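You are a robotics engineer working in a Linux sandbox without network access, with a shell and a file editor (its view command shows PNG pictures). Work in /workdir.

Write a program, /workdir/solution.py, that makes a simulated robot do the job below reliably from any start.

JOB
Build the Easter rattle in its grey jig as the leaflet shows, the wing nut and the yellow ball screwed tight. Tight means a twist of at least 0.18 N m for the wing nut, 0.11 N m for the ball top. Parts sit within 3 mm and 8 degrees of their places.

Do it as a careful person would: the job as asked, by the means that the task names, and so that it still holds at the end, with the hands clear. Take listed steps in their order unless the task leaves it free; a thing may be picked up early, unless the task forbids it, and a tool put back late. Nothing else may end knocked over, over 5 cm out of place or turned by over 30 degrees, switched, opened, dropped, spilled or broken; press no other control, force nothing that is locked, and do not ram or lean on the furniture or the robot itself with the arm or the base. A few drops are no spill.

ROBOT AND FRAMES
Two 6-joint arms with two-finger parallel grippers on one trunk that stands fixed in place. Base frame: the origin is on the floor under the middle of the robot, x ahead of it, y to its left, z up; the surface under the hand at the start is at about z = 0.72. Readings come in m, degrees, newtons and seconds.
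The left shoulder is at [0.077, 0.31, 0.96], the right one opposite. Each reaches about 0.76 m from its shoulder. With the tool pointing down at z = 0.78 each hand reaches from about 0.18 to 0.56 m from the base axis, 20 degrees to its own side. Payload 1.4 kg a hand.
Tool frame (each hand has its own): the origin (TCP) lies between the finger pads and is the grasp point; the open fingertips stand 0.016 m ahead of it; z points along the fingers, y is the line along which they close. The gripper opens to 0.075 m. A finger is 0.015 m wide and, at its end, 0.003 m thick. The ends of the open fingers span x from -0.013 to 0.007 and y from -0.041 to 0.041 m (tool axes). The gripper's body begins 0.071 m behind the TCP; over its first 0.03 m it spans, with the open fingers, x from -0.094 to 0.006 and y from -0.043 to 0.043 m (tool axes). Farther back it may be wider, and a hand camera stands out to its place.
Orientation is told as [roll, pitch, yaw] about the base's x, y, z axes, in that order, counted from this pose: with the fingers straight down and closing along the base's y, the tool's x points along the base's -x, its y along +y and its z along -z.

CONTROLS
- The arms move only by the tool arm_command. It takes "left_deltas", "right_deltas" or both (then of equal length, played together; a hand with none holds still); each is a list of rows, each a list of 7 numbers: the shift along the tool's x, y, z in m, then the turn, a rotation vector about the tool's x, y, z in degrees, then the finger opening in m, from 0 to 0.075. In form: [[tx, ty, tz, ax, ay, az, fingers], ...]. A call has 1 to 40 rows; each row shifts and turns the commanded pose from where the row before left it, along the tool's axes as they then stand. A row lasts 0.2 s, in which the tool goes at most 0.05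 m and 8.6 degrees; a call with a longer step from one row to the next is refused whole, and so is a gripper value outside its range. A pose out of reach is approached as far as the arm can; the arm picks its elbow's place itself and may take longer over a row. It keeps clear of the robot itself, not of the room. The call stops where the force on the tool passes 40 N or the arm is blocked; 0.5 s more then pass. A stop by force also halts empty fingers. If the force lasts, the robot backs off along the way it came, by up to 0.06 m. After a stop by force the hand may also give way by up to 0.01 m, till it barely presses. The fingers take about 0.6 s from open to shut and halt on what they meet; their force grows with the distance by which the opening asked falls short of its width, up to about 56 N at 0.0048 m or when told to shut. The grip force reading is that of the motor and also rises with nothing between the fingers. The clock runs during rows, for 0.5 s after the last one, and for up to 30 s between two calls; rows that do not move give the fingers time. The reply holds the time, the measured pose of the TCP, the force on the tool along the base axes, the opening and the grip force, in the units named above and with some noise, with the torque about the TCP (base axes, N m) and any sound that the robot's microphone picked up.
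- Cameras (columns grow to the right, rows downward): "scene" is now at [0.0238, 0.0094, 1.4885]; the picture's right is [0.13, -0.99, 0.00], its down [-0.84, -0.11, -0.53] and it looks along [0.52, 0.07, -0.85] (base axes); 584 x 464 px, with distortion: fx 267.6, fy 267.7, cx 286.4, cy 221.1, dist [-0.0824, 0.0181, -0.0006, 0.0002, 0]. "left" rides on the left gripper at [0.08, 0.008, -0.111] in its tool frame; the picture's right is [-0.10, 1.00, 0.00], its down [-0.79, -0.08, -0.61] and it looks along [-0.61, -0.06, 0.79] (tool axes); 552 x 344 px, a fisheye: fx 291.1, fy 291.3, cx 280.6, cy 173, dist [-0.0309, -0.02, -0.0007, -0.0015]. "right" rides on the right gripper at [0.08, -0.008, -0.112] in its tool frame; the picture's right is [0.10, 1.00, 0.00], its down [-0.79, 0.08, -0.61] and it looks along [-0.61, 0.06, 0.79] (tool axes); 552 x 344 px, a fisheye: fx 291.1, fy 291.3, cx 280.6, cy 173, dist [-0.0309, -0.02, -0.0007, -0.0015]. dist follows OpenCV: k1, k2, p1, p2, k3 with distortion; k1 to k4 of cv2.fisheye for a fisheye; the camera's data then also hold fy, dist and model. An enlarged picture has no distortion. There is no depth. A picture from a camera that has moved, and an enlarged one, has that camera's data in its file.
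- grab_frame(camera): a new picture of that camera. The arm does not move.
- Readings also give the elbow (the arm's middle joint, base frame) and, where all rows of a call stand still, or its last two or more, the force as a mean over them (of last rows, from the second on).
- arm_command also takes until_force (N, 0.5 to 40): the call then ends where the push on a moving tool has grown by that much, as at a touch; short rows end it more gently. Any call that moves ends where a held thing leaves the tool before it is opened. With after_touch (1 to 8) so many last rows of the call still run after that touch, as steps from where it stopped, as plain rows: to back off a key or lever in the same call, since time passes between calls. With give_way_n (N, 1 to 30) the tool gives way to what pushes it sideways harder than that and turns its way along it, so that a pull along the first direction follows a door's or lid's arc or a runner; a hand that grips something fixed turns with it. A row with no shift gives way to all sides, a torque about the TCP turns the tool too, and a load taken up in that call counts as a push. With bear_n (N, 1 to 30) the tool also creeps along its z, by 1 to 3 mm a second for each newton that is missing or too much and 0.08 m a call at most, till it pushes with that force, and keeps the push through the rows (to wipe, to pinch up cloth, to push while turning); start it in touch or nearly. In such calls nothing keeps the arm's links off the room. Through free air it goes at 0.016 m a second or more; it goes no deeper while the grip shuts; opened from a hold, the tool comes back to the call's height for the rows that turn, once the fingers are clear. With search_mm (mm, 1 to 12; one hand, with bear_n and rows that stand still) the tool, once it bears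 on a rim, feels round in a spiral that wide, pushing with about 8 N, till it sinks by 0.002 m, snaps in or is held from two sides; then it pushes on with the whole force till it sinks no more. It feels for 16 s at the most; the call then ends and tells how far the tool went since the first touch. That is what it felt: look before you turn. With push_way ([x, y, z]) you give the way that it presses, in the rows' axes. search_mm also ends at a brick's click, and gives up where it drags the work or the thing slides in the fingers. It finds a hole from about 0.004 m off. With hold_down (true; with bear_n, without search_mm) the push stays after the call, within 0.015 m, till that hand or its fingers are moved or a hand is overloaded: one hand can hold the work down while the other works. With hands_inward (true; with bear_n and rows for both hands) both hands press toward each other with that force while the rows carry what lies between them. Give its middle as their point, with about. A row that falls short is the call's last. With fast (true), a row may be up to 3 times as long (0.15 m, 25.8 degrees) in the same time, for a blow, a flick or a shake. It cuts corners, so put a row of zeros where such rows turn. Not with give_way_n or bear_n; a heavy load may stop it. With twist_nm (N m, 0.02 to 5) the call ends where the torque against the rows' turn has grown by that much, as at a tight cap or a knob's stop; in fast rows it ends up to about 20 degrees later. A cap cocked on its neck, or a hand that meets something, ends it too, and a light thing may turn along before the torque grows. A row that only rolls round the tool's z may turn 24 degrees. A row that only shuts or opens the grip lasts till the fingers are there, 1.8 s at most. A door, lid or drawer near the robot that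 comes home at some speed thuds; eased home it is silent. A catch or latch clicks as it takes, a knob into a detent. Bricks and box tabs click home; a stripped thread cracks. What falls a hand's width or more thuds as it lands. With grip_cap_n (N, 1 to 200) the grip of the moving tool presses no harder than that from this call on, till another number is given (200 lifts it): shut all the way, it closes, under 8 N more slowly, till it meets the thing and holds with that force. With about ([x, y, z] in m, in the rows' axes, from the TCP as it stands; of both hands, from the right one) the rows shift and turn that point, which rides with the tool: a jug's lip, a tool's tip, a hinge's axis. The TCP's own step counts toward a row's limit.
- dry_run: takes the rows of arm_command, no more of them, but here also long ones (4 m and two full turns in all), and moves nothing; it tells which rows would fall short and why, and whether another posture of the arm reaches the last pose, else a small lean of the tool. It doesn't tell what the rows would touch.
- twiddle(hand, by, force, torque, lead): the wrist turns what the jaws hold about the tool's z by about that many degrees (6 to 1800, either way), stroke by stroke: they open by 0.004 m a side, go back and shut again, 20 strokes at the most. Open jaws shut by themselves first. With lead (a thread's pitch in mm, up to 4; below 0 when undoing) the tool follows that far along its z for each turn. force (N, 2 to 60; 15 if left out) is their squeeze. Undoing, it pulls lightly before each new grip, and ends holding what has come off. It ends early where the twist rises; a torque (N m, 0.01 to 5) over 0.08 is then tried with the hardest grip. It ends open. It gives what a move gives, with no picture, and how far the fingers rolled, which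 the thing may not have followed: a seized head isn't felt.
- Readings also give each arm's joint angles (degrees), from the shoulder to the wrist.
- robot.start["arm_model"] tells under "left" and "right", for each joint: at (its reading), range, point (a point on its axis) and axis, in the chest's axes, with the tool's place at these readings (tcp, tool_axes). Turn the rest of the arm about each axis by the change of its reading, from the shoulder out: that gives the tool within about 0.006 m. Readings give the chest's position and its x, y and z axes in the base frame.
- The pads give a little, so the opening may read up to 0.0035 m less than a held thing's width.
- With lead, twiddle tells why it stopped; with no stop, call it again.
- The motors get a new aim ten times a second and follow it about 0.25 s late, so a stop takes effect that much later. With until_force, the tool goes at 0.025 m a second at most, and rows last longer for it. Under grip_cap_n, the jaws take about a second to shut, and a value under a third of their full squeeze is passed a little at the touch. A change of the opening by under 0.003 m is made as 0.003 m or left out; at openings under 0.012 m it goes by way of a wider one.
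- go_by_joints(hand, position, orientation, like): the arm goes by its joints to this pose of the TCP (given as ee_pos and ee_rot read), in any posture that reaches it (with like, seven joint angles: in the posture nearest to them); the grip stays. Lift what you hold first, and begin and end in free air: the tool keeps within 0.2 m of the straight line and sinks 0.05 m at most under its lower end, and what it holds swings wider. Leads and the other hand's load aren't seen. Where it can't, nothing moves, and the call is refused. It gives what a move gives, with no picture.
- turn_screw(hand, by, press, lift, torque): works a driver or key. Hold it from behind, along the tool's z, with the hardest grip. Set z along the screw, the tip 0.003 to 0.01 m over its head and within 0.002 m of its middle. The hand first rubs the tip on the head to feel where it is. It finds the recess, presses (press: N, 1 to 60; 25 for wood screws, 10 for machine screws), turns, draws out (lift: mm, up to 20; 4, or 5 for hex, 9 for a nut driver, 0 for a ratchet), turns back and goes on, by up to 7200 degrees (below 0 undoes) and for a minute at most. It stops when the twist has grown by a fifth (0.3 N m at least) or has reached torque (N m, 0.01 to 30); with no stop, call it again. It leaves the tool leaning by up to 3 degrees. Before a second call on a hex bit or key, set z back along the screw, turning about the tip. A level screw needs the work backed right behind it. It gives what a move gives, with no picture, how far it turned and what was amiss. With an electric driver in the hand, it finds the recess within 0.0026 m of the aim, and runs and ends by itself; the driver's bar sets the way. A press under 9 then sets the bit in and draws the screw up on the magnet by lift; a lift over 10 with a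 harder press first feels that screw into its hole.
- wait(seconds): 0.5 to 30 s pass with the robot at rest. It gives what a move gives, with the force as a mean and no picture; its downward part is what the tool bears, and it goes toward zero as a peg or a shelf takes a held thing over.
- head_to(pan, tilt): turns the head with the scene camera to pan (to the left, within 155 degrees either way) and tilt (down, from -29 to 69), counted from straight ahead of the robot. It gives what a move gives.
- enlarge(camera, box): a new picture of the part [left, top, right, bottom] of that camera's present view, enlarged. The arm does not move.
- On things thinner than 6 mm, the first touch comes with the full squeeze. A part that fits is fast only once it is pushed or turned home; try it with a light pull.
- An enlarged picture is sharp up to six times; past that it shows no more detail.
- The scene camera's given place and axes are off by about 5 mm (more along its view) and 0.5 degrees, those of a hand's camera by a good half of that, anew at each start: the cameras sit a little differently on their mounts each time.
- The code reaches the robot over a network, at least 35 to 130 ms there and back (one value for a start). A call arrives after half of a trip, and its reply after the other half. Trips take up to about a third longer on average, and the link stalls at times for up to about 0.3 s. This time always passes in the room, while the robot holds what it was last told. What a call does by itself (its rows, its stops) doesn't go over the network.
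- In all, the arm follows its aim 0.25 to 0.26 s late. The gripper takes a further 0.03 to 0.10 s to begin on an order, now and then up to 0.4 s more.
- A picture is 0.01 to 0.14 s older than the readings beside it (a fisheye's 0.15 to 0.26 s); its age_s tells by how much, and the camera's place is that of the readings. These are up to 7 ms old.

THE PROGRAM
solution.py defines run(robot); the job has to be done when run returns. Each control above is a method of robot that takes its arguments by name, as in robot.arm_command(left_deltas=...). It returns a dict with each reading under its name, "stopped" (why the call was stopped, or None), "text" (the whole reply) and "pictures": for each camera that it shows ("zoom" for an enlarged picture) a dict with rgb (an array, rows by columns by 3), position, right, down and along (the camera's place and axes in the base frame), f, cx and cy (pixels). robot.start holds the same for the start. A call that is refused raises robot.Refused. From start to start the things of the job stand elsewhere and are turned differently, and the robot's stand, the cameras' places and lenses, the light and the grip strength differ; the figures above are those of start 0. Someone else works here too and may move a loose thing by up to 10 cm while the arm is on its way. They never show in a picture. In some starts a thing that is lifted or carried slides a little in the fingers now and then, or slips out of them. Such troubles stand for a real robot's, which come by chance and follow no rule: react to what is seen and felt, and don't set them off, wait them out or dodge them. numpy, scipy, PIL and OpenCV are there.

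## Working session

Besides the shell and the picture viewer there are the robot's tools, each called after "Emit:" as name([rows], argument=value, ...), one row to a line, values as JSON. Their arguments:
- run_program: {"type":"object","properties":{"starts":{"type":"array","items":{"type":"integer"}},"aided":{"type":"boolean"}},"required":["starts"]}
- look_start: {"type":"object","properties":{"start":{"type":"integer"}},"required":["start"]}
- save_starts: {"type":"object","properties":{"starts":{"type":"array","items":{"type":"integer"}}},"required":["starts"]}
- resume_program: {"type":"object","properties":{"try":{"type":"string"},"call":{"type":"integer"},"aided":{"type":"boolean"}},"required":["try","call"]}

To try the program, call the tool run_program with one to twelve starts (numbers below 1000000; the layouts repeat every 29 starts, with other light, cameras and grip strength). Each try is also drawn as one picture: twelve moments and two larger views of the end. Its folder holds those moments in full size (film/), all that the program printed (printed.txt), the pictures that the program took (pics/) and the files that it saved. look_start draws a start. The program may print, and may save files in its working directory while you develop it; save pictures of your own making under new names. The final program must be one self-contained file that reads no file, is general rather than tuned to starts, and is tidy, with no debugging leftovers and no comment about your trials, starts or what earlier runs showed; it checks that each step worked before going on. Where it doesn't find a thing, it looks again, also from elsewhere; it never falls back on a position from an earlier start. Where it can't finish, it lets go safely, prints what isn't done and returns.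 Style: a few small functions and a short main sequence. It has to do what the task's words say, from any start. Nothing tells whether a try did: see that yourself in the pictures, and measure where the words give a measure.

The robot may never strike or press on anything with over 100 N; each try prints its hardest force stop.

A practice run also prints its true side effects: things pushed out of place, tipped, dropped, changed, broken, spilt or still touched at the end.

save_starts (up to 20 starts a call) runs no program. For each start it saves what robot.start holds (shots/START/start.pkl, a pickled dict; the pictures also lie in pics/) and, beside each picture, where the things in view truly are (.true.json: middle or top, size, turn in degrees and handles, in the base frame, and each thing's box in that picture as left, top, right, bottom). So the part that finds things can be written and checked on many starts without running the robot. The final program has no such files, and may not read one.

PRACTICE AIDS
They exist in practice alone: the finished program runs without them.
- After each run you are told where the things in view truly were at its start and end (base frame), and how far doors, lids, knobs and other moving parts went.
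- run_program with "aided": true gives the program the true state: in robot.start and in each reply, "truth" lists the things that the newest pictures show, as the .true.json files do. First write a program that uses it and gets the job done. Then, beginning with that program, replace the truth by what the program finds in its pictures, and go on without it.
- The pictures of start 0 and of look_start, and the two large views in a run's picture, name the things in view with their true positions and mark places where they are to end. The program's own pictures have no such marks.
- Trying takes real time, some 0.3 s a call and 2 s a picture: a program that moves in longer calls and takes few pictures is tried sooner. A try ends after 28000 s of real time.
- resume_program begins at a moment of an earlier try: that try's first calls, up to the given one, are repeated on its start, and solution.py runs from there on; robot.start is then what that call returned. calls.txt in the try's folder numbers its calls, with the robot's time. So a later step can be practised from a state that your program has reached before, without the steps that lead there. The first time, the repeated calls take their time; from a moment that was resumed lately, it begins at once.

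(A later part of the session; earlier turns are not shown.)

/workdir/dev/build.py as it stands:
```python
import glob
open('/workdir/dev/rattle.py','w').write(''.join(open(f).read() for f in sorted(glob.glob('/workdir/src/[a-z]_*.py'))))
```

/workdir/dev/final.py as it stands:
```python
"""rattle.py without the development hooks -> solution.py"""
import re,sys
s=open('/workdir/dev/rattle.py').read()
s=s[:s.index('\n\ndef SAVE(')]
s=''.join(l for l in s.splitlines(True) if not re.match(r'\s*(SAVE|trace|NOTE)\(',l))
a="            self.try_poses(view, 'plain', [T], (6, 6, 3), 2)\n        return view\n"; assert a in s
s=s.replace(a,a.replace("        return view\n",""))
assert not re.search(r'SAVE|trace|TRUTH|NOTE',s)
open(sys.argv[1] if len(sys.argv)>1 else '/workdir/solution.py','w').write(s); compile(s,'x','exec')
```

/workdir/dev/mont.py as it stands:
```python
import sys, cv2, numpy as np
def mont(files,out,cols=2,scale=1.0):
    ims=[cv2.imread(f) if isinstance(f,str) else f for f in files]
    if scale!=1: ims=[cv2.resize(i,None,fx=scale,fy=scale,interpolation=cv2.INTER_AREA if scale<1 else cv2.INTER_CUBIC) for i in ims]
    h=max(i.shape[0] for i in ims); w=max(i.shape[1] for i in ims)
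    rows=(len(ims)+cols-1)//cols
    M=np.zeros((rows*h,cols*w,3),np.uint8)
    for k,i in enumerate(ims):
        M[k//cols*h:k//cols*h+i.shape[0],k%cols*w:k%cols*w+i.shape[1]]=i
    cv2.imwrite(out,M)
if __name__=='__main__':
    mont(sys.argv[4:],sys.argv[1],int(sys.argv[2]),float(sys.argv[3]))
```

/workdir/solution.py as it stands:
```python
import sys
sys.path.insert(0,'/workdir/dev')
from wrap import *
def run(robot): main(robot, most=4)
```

```bash
cd /workdir/dev; grep -h NEWKEY ../runs/036_*/log.txt | grep -v -E "times; it has|joints allow|mean force" | head -20; grep -h -i -E "sound|crack|thud" ../runs/036_*/log.txt | head; du -sh /workdir/runs /workdir/dev /workdir/shots
```

```text
[561 551s] NEWKEY {"left joints allow a turn about the tool's z of": [40.0, -190.0], 'heard': 'thud, thud, thud', 'stopped in row 8 (left hand)': 'the held thing left the tool; the commanded pose is now the measured one'}
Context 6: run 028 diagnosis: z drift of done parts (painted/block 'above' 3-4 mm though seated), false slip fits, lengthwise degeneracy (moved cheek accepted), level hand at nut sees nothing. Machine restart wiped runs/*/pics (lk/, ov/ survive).
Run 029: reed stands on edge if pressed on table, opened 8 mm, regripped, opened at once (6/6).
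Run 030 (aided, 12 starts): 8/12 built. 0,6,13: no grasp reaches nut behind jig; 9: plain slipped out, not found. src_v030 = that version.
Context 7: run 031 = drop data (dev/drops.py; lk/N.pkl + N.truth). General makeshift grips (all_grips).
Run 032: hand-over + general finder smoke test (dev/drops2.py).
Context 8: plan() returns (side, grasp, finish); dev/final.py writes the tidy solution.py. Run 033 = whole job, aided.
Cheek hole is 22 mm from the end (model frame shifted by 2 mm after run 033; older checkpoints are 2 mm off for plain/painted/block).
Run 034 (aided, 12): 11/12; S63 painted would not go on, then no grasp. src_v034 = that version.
Run 035 (aided, 12): 12/12 (new strokes span 120, PEEK for painted). src_v035 = that version.
Restarts drop the newest files when /workdir is > ~3 GB: delete runs/*/lk, ov after use.
1.8G	/workdir/runs
11M	/workdir/dev
43M	/workdir/shots
```

```bash
cd /workdir/dev; python build.py; python final.py; wc /workdir/solution.py; sed -n 1,80p /workdir/solution.py
```

```text
 1717 10987 86768 /workdir/solution.py
"""Build the Easter rattle in its jig with two arms.

Every part has an edge model. The head camera finds the parts, the hand cameras
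measure them and the arms' own errors, and a planner picks a grasp that reaches
both the part and its place, by way of the table where one grasp cannot.
"""
import contextlib
import functools
import itertools

import cv2
import numpy as np
from scipy.linalg import block_diag
from scipy.optimize import linprog
from scipy.spatial import cKDTree
from scipy.spatial.transform import Rotation

TABLE = 0.72
inv, norm = np.linalg.inv, np.linalg.norm


class Trouble(Exception):
    """A step did not work."""


# ---------------------------------------------------------------- poses

def rot(v):
    return Rotation.from_rotvec(np.array(v, float)).as_matrix()


def rotvec(R):
    return Rotation.from_matrix(np.array(R)).as_rotvec()


def rx(degrees):
    return rot(np.multiply.outer(np.radians(degrees), [1, 0, 0]))


def ry(degrees):
    return rot(np.multiply.outer(np.radians(degrees), [0, 1, 0]))


def rz(degrees):
    return rot(np.multiply.outer(np.radians(degrees), [0, 0, 1]))


def pose(p=(0, 0, 0), R=np.eye(3)):
    T = np.zeros(np.broadcast_shapes(np.shape(p)[:-1], R.shape[:-2]) + (4, 4))
    T[..., :3, :3], T[..., :3, 3], T[..., 3, 3] = R, p, 1
    return T


def up(height):
    return pose([0, 0, height])


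def apply(T, points):
    return np.asarray(points) @ T[:3, :3].T + T[:3, 3]


def lowest(T, shape):
    """The height of a shape's lowest point at each of the poses T."""
    return (T[..., 2, :3] @ shape.corners.T).min(-1) + T[..., 2, 3]


def yaw(T):
    return np.degrees(np.arctan2(T[1, 0], T[0, 0]))


def dot(a, b):
    return (a * b).sum(-1)


def unit(v):
    return v / np.maximum(norm(v, axis=-1, keepdims=True), 1e-12)


def twist(T):
    return np.r_[T[:3, 3], rotvec(T[:3, :3])]
```

```bash
cd /workdir; cp solution.py dev/solution_v037.py; du -sm runs/* | sort -n | tail -15; du -sm runs/036_start32/*
```

```text
20	runs/031_start29
20	runs/031_start30
20	runs/031_start33
20	runs/031_start36
20	runs/031_start37
20	runs/031_start38
21	runs/005_start0
22	runs/031_start34
23	runs/031_start31
24	runs/031_start32
40	runs/004_start0
287	runs/036_start32
294	runs/036_start101
326	runs/036_start92
357	runs/036_start63
1	runs/036_start32/calls.txt
9	runs/036_start32/ck
1	runs/036_start32/data.pkl
3	runs/036_start32/film
2	runs/036_start32/film.png
85	runs/036_start32/lk
1	runs/036_start32/log.txt
27	runs/036_start32/ov
162	runs/036_start32/pics
1	runs/036_start32/printed.txt
1	runs/036_start32/solution.py
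```

```bash
cd /workdir; rm -rf runs/036_*/lk runs/036_*/ov runs/036_*/pics runs/031_*/lk runs/031_*/ov runs/00*/shots.pkl; for d in runs/0[0-2]*_* runs/03[0-3]_*; do rm -rf $d/film $d/ck $d/pics $d/lk $d/ov; done; du -sh /workdir; python -c "
import ast,sys
s=open('/workdir/solution.py').read(); ast.parse(s); print('ok')"; python -m pyflakes solution.py 2>/dev/null | head
```

```text
232M	/workdir
ok
```

Emit:
run_program(starts=[116,124,129,120])

```text
start 116: the program ran to its end; ended at 1639 s after 1502 calls; force stops 0; side effects: none; picture: runs/037_start116/film.png
truly, at the start (base frame, m): rattle handle middle [0.563, -0.235, 0.789], turned -117.0 degrees; plain cheek middle [0.488, 0.42, 0.751], turned -146.0 degrees; cog wheel middle [0.453, 0.203, 0.732], turned -121.0 degrees; slotted end block middle [0.401, 0.065, 0.733], turned -40.0 degrees; wooden reed middle [0.528, -0.324, 0.753], turned -117.0 degrees; painted cheek middle [0.343, 0.388, 0.738], turned -89.0 degrees; wing nut middle [0.573, 0.175, 0.727], turned -139.0 degrees; ball top middle [0.323, 0.212, 0.734], turned 169.0 degrees; cheek rest middle [0.388, 0.389, 0.727], turned -89.0 degrees; rattle parts block middle [0.518, -0.279, 0.735], turned -117.0 degrees
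truly, at the end (base frame, m): rattle handle middle [0.515, 0.12, 0.791], turned -92.0 degrees; plain cheek middle [0.515, 0.042, 0.827], turned -90.0 degrees; cog wheel middle [0.515, 0.12, 0.82], turned -93.0 degrees; slotted end block middle [0.515, -0.028, 0.821], turned -90.0 degrees; wooden reed middle [0.516, 0.039, 0.82], turned -90.0 degrees; painted cheek middle [0.515, 0.042, 0.837], turned -90.0 degrees; wing nut middle [0.515, -0.044, 0.85], turned -115.0 degrees; ball top middle [0.515, 0.12, 0.857], turned -161.0 degrees; rooster body middle [0.437, -0.545, 0.746], turned -90.0 degrees; cheek rest middle [0.391, 0.386, 0.727], turned -90.0 degrees; axle block middle [0.44, -0.69, 0.741], turned -90.0 degrees; cart wheel middle [0.56, -0.47, 0.769], turned -90.0 degrees; cart wheel middle [0.56, -0.535, 0.769], turned -90.0 degrees; linchpin middle [0.56, -0.595, 0.746], turned -90.0 degrees; wheel parts block middle [0.56, -0.585, 0.731], turned -90.0 degrees; linchpin middle [0.56, -0.645, 0.746], turned -90.0 degrees
The nut is tight at 0.25 N m.
The ball is tight at 0.22 N m.
The rattle is built.

start 124: the program ran to its end; ended at 1439 s after 1376 calls; force stops 0; side effects: none; picture: runs/037_start124/film.png
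truly, at the start (base frame, m): rattle handle middle [0.494, -0.077, 0.789], turned -92.0 degrees; plain cheek middle [0.535, 0.491, 0.751], turned 1.0 degrees; cog wheel middle [0.521, 0.354, 0.732], turned -26.0 degrees; slotted end block middle [0.414, 0.267, 0.733], turned -87.0 degrees; wooden reed middle [0.501, -0.173, 0.753], turned -92.0 degrees; painted cheek middle [0.392, 0.506, 0.738], turned -93.0 degrees; wing nut middle [0.439, 0.2, 0.727], turned -159.0 degrees; ball top middle [0.666, 0.14, 0.734], turned -133.0 degrees; rattle parts block middle [0.472, -0.137, 0.735], turned -92.0 degrees; cheek rest middle [0.437, 0.504, 0.727], turned -93.0 degrees
truly, at the end (base frame, m): rattle handle middle [0.565, 0.22, 0.791], turned -92.0 degrees; plain cheek middle [0.565, 0.142, 0.827], turned -90.0 degrees; cog wheel middle [0.565, 0.22, 0.82], turned -3.0 degrees; slotted end block middle [0.565, 0.072, 0.821], turned -90.0 degrees; wooden reed middle [0.566, 0.139, 0.82], turned -91.0 degrees; painted cheek middle [0.565, 0.142, 0.837], turned -90.0 degrees; wing nut middle [0.565, 0.056, 0.85], turned -162.0 degrees; ball top middle [0.565, 0.22, 0.857], turned 130.0 degrees; cheek rest middle [0.437, 0.504, 0.727], turned -93.0 degrees; rooster body middle [0.487, -0.445, 0.746], turned -90.0 degrees; axle block middle [0.49, -0.59, 0.741], turned -90.0 degrees; cart wheel middle [0.61, -0.435, 0.769], turned -90.0 degrees; linchpin middle [0.61, -0.495, 0.746], turned -90.0 degrees
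The nut is tight at 0.26 N m.
The ball is tight at 0.22 N m.
The rattle is built.

start 129: the program ran to its end; ended at 1858 s after 1688 calls; force stops 0; side effects: none; picture: runs/037_start129/film.png
truly, at the start (base frame, m): rattle handle middle [0.295, -0.379, 0.789], turned -107.0 degrees; plain cheek middle [0.721, -0.124, 0.761], turned 14.0 degrees; cog wheel middle [0.493, -0.161, 0.732], turned -151.0 degrees; slotted end block middle [0.477, -0.433, 0.733], turned -122.0 degrees; wooden reed middle [0.277, -0.473, 0.753], turned -107.0 degrees; painted cheek middle [0.664, -0.012, 0.738], turned -129.0 degrees; wing nut middle [0.527, -0.35, 0.727], turned 104.0 degrees; ball top middle [0.362, -0.216, 0.734], turned 89.0 degrees; rattle parts block middle [0.259, -0.431, 0.735], turned -107.0 degrees; cart wheel middle [0.205, -0.658, 0.769], turned -135.0 degrees
truly, at the end (base frame, m): rattle handle middle [0.59, -0.209, 0.791], turned 43.0 degrees; plain cheek middle [0.535, -0.263, 0.827], turned -135.0 degrees; cog wheel middle [0.59, -0.208, 0.82], turned -138.0 degrees; slotted end block middle [0.485, -0.313, 0.821], turned -135.0 degrees; painted cheek middle [0.535, -0.263, 0.837], turned -135.0 degrees; wing nut middle [0.474, -0.324, 0.85], turned 112.0 degrees; ball top middle [0.59, -0.209, 0.857], turned 95.0 degrees; rooster body middle [0.065, -0.623, 0.746], turned -135.0 degrees; cart wheel middle [0.205, -0.658, 0.769], turned -135.0 degrees; cart wheel middle [0.159, -0.704, 0.769], turned -135.0 degrees; rattle parts block middle [0.258, -0.431, 0.735], turned -107.0 degrees; linchpin middle [0.117, -0.746, 0.746], turned -135.0 degrees; wheel parts block middle [0.124, -0.739, 0.731], turned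 -135.0 degrees; axle block middle [-0.035, -0.728, 0.741], turned -135.0 degrees; rooster cart leaflet middle [0.247, -0.925, 0.853], turned -135.0 degrees
The nut is tight at 0.27 N m.
The ball is tight at 0.22 N m.
The rattle is built.

start 120: the program ran to its end; ended at 1499 s after 1429 calls; force stops 0; side effects: none; picture: runs/037_start120/film.png
truly, at the start (base frame, m): rattle handle middle [0.465, -0.165, 0.789], turned -92.0 degrees; plain cheek middle [0.525, 0.354, 0.761], turned 78.0 degrees; cog wheel middle [0.622, 0.232, 0.732], turned 86.0 degrees; slotted end block middle [0.61, 0.161, 0.733], turned 23.0 degrees; wooden reed middle [0.471, -0.26, 0.753], turned -92.0 degrees; painted cheek middle [0.455, 0.416, 0.738], turned -111.0 degrees; wing nut middle [0.381, 0.171, 0.727], turned -48.0 degrees; ball top middle [0.381, 0.066, 0.734], turned -148.0 degrees; rattle parts block middle [0.443, -0.224, 0.735], turned -92.0 degrees; cheek rest middle [0.497, 0.4, 0.727], turned -111.0 degrees
truly, at the end (base frame, m): rattle handle middle [0.515, 0.12, 0.791], turned -92.0 degrees; plain cheek middle [0.515, 0.042, 0.827], turned -90.0 degrees; cog wheel middle [0.515, 0.12, 0.82], turned -4.0 degrees; slotted end block middle [0.515, -0.029, 0.821], turned -90.0 degrees; wooden reed middle [0.515, 0.039, 0.82], turned -90.0 degrees; painted cheek middle [0.515, 0.042, 0.837], turned -90.0 degrees; wing nut middle [0.515, -0.044, 0.85], turned 15.0 degrees; ball top middle [0.515, 0.12, 0.857], turned -162.0 degrees; rooster body middle [0.437, -0.545, 0.746], turned -90.0 degrees; axle block middle [0.44, -0.69, 0.741], turned -90.0 degrees; cart wheel middle [0.56, -0.47, 0.769], turned -90.0 degrees;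 cart wheel middle [0.56, -0.535, 0.769], turned -90.0 degrees; rattle parts block middle [0.44, -0.224, 0.735], turned -92.0 degrees; linchpin middle [0.56, -0.595, 0.746], turned -90.0 degrees; wheel parts block middle [0.56, -0.585, 0.731], turned -90.0 degrees; cheek rest middle [0.497, 0.4, 0.727], turned -111.0 degrees
The nut is tight at 0.25 N m.
The ball is tight at 0.27 N m.
The rattle is built.
```

View /workdir/runs/037_start129/film.png

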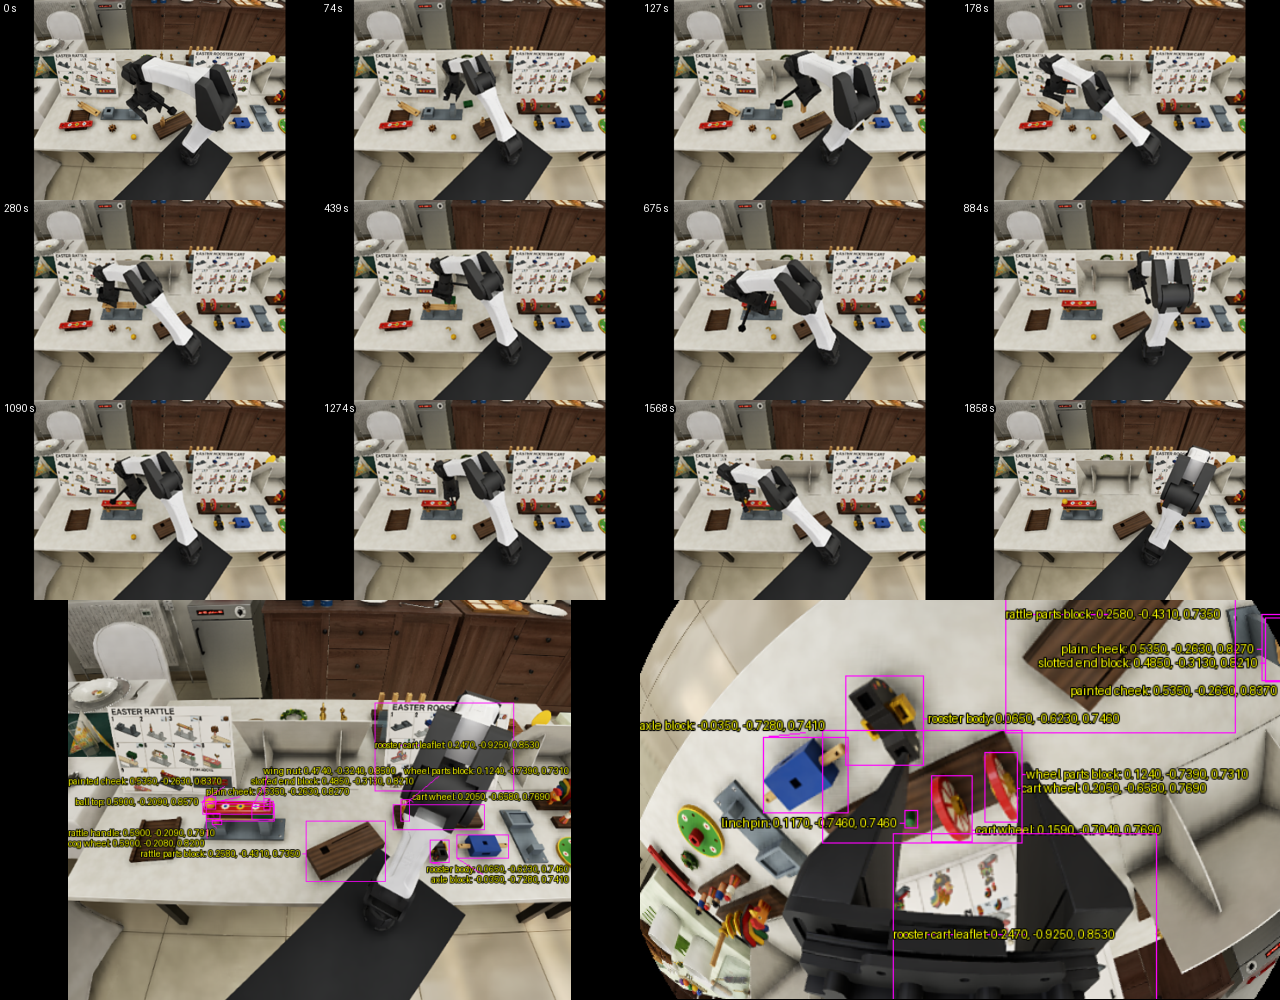

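```bash
cd /workdir; ls runs/037_start129 runs/037_start129/film; ls runs/037_start129/pics | tail -12; du -sh /workdir
```

```text
runs/037_start129:
calls.txt
film
film.png
pics
printed.txt
solution.py

runs/037_start129/film:
00_0s.png
01_74s.png
02_127s.png
03_178s.png
04_280s.png
05_439s.png
06_675s.png
07_884s.png
08_1090s.png
09_1274s.png
10_1568s.png
11_1858s.png
987_zoom.json
987_zoom.png
991_zoom.json
991_zoom.png
993_zoom.json
993_zoom.png
994_zoom.json
994_zoom.png
996_zoom.json
996_zoom.png
997_zoom.json
997_zoom.png
934M	/workdir
```

```bash
cd /workdir/runs/037_start129/pics; ls *.png | sort -n | wc -l; F=$(ls *.png | sort -n | tail -130 | awk 'NR%11==0' | tr '\n' ' '); echo $F; python /workdir/dev/mont.py /tmp/m.png 4 0.6 $F $(ls *.png | sort -n | tail -1)
```

```text
574
987_zoom.png 1030_zoom.png 1095_zoom.png 1155_zoom.png 1258_zoom.png 1419_zoom.png 1467_zoom.png 1487_zoom.png 1508_zoom.png 1569_zoom.png 1702_zoom.png
```

View /tmp/m.png

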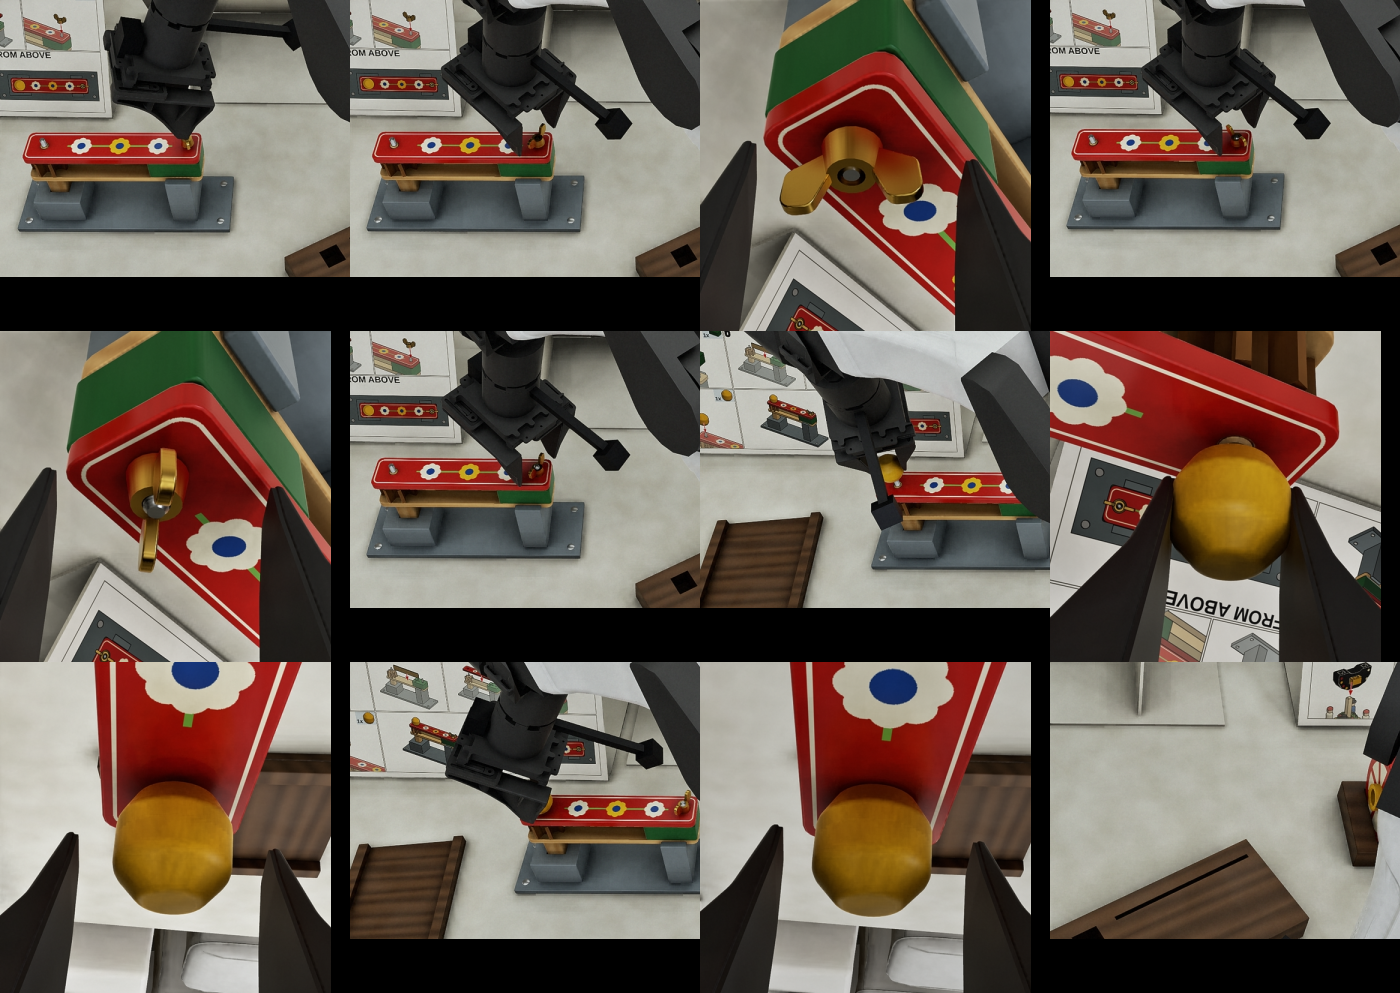

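```bash
cd /workdir/runs/037_start129/pics; F=$(ls *.png | sort -n | awk -F_ '$1>480 && $1<800' | awk 'NR%14==0' | head -12 | tr '\n' ' '); echo $F; python /workdir/dev/mont.py /tmp/m.png 4 0.6 $F
```

```text
502_zoom.png 523_zoom.png 545_zoom.png 572_zoom.png 603_zoom.png 625_zoom.png 648_zoom.png 685_zoom.png 707_zoom.png 728_zoom.png 749_zoom.png
```

View /tmp/m.png

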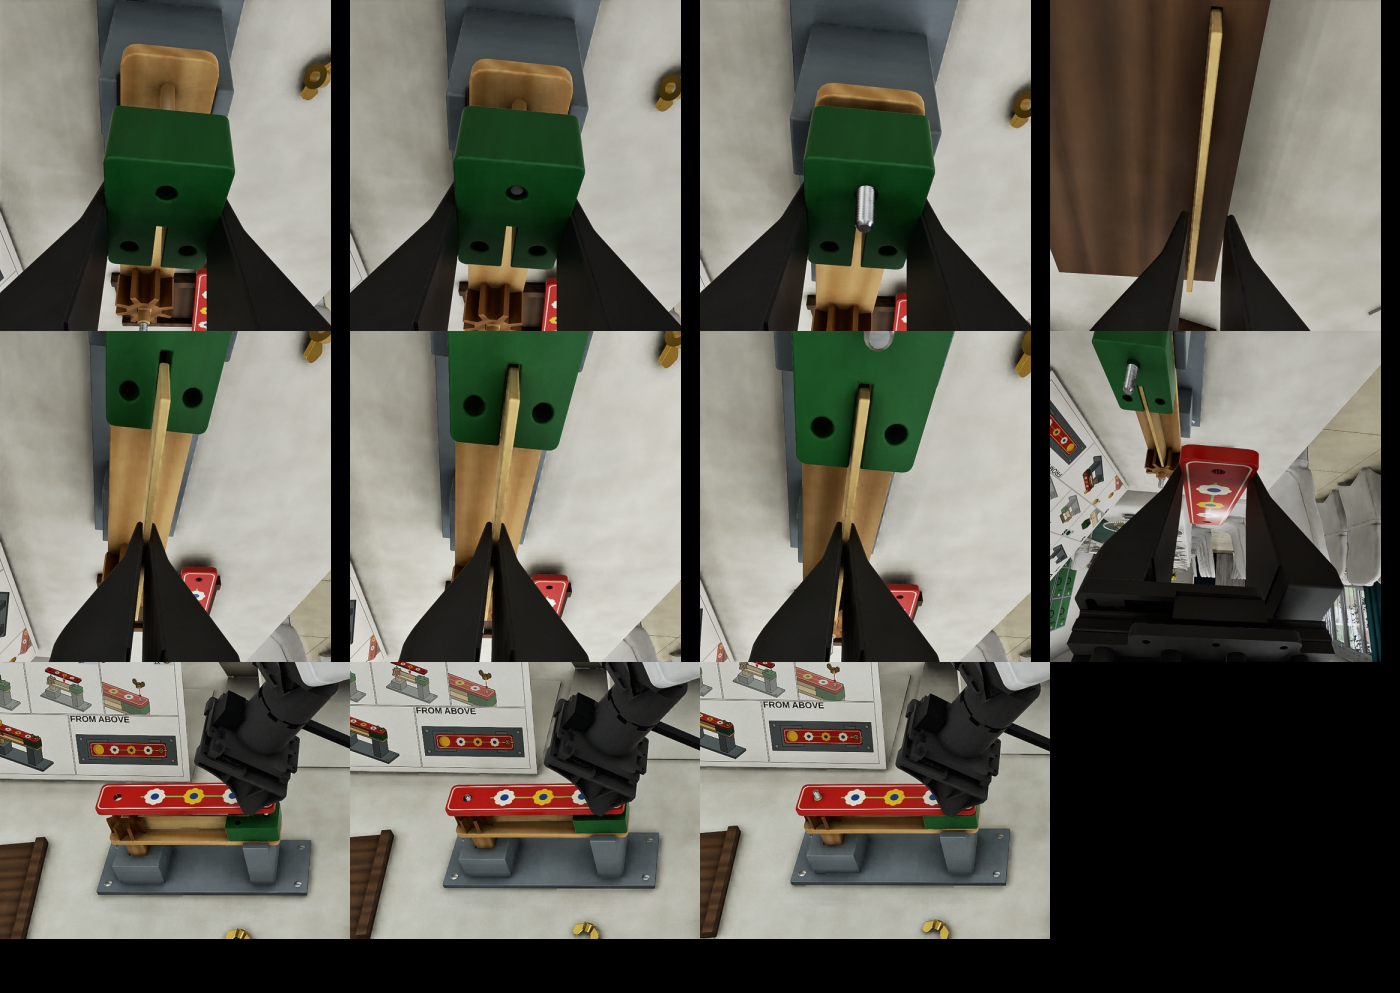

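```bash
cd /workdir; rm -rf runs/037_*/pics; du -sh /workdir
```

```text
250M	/workdir
```

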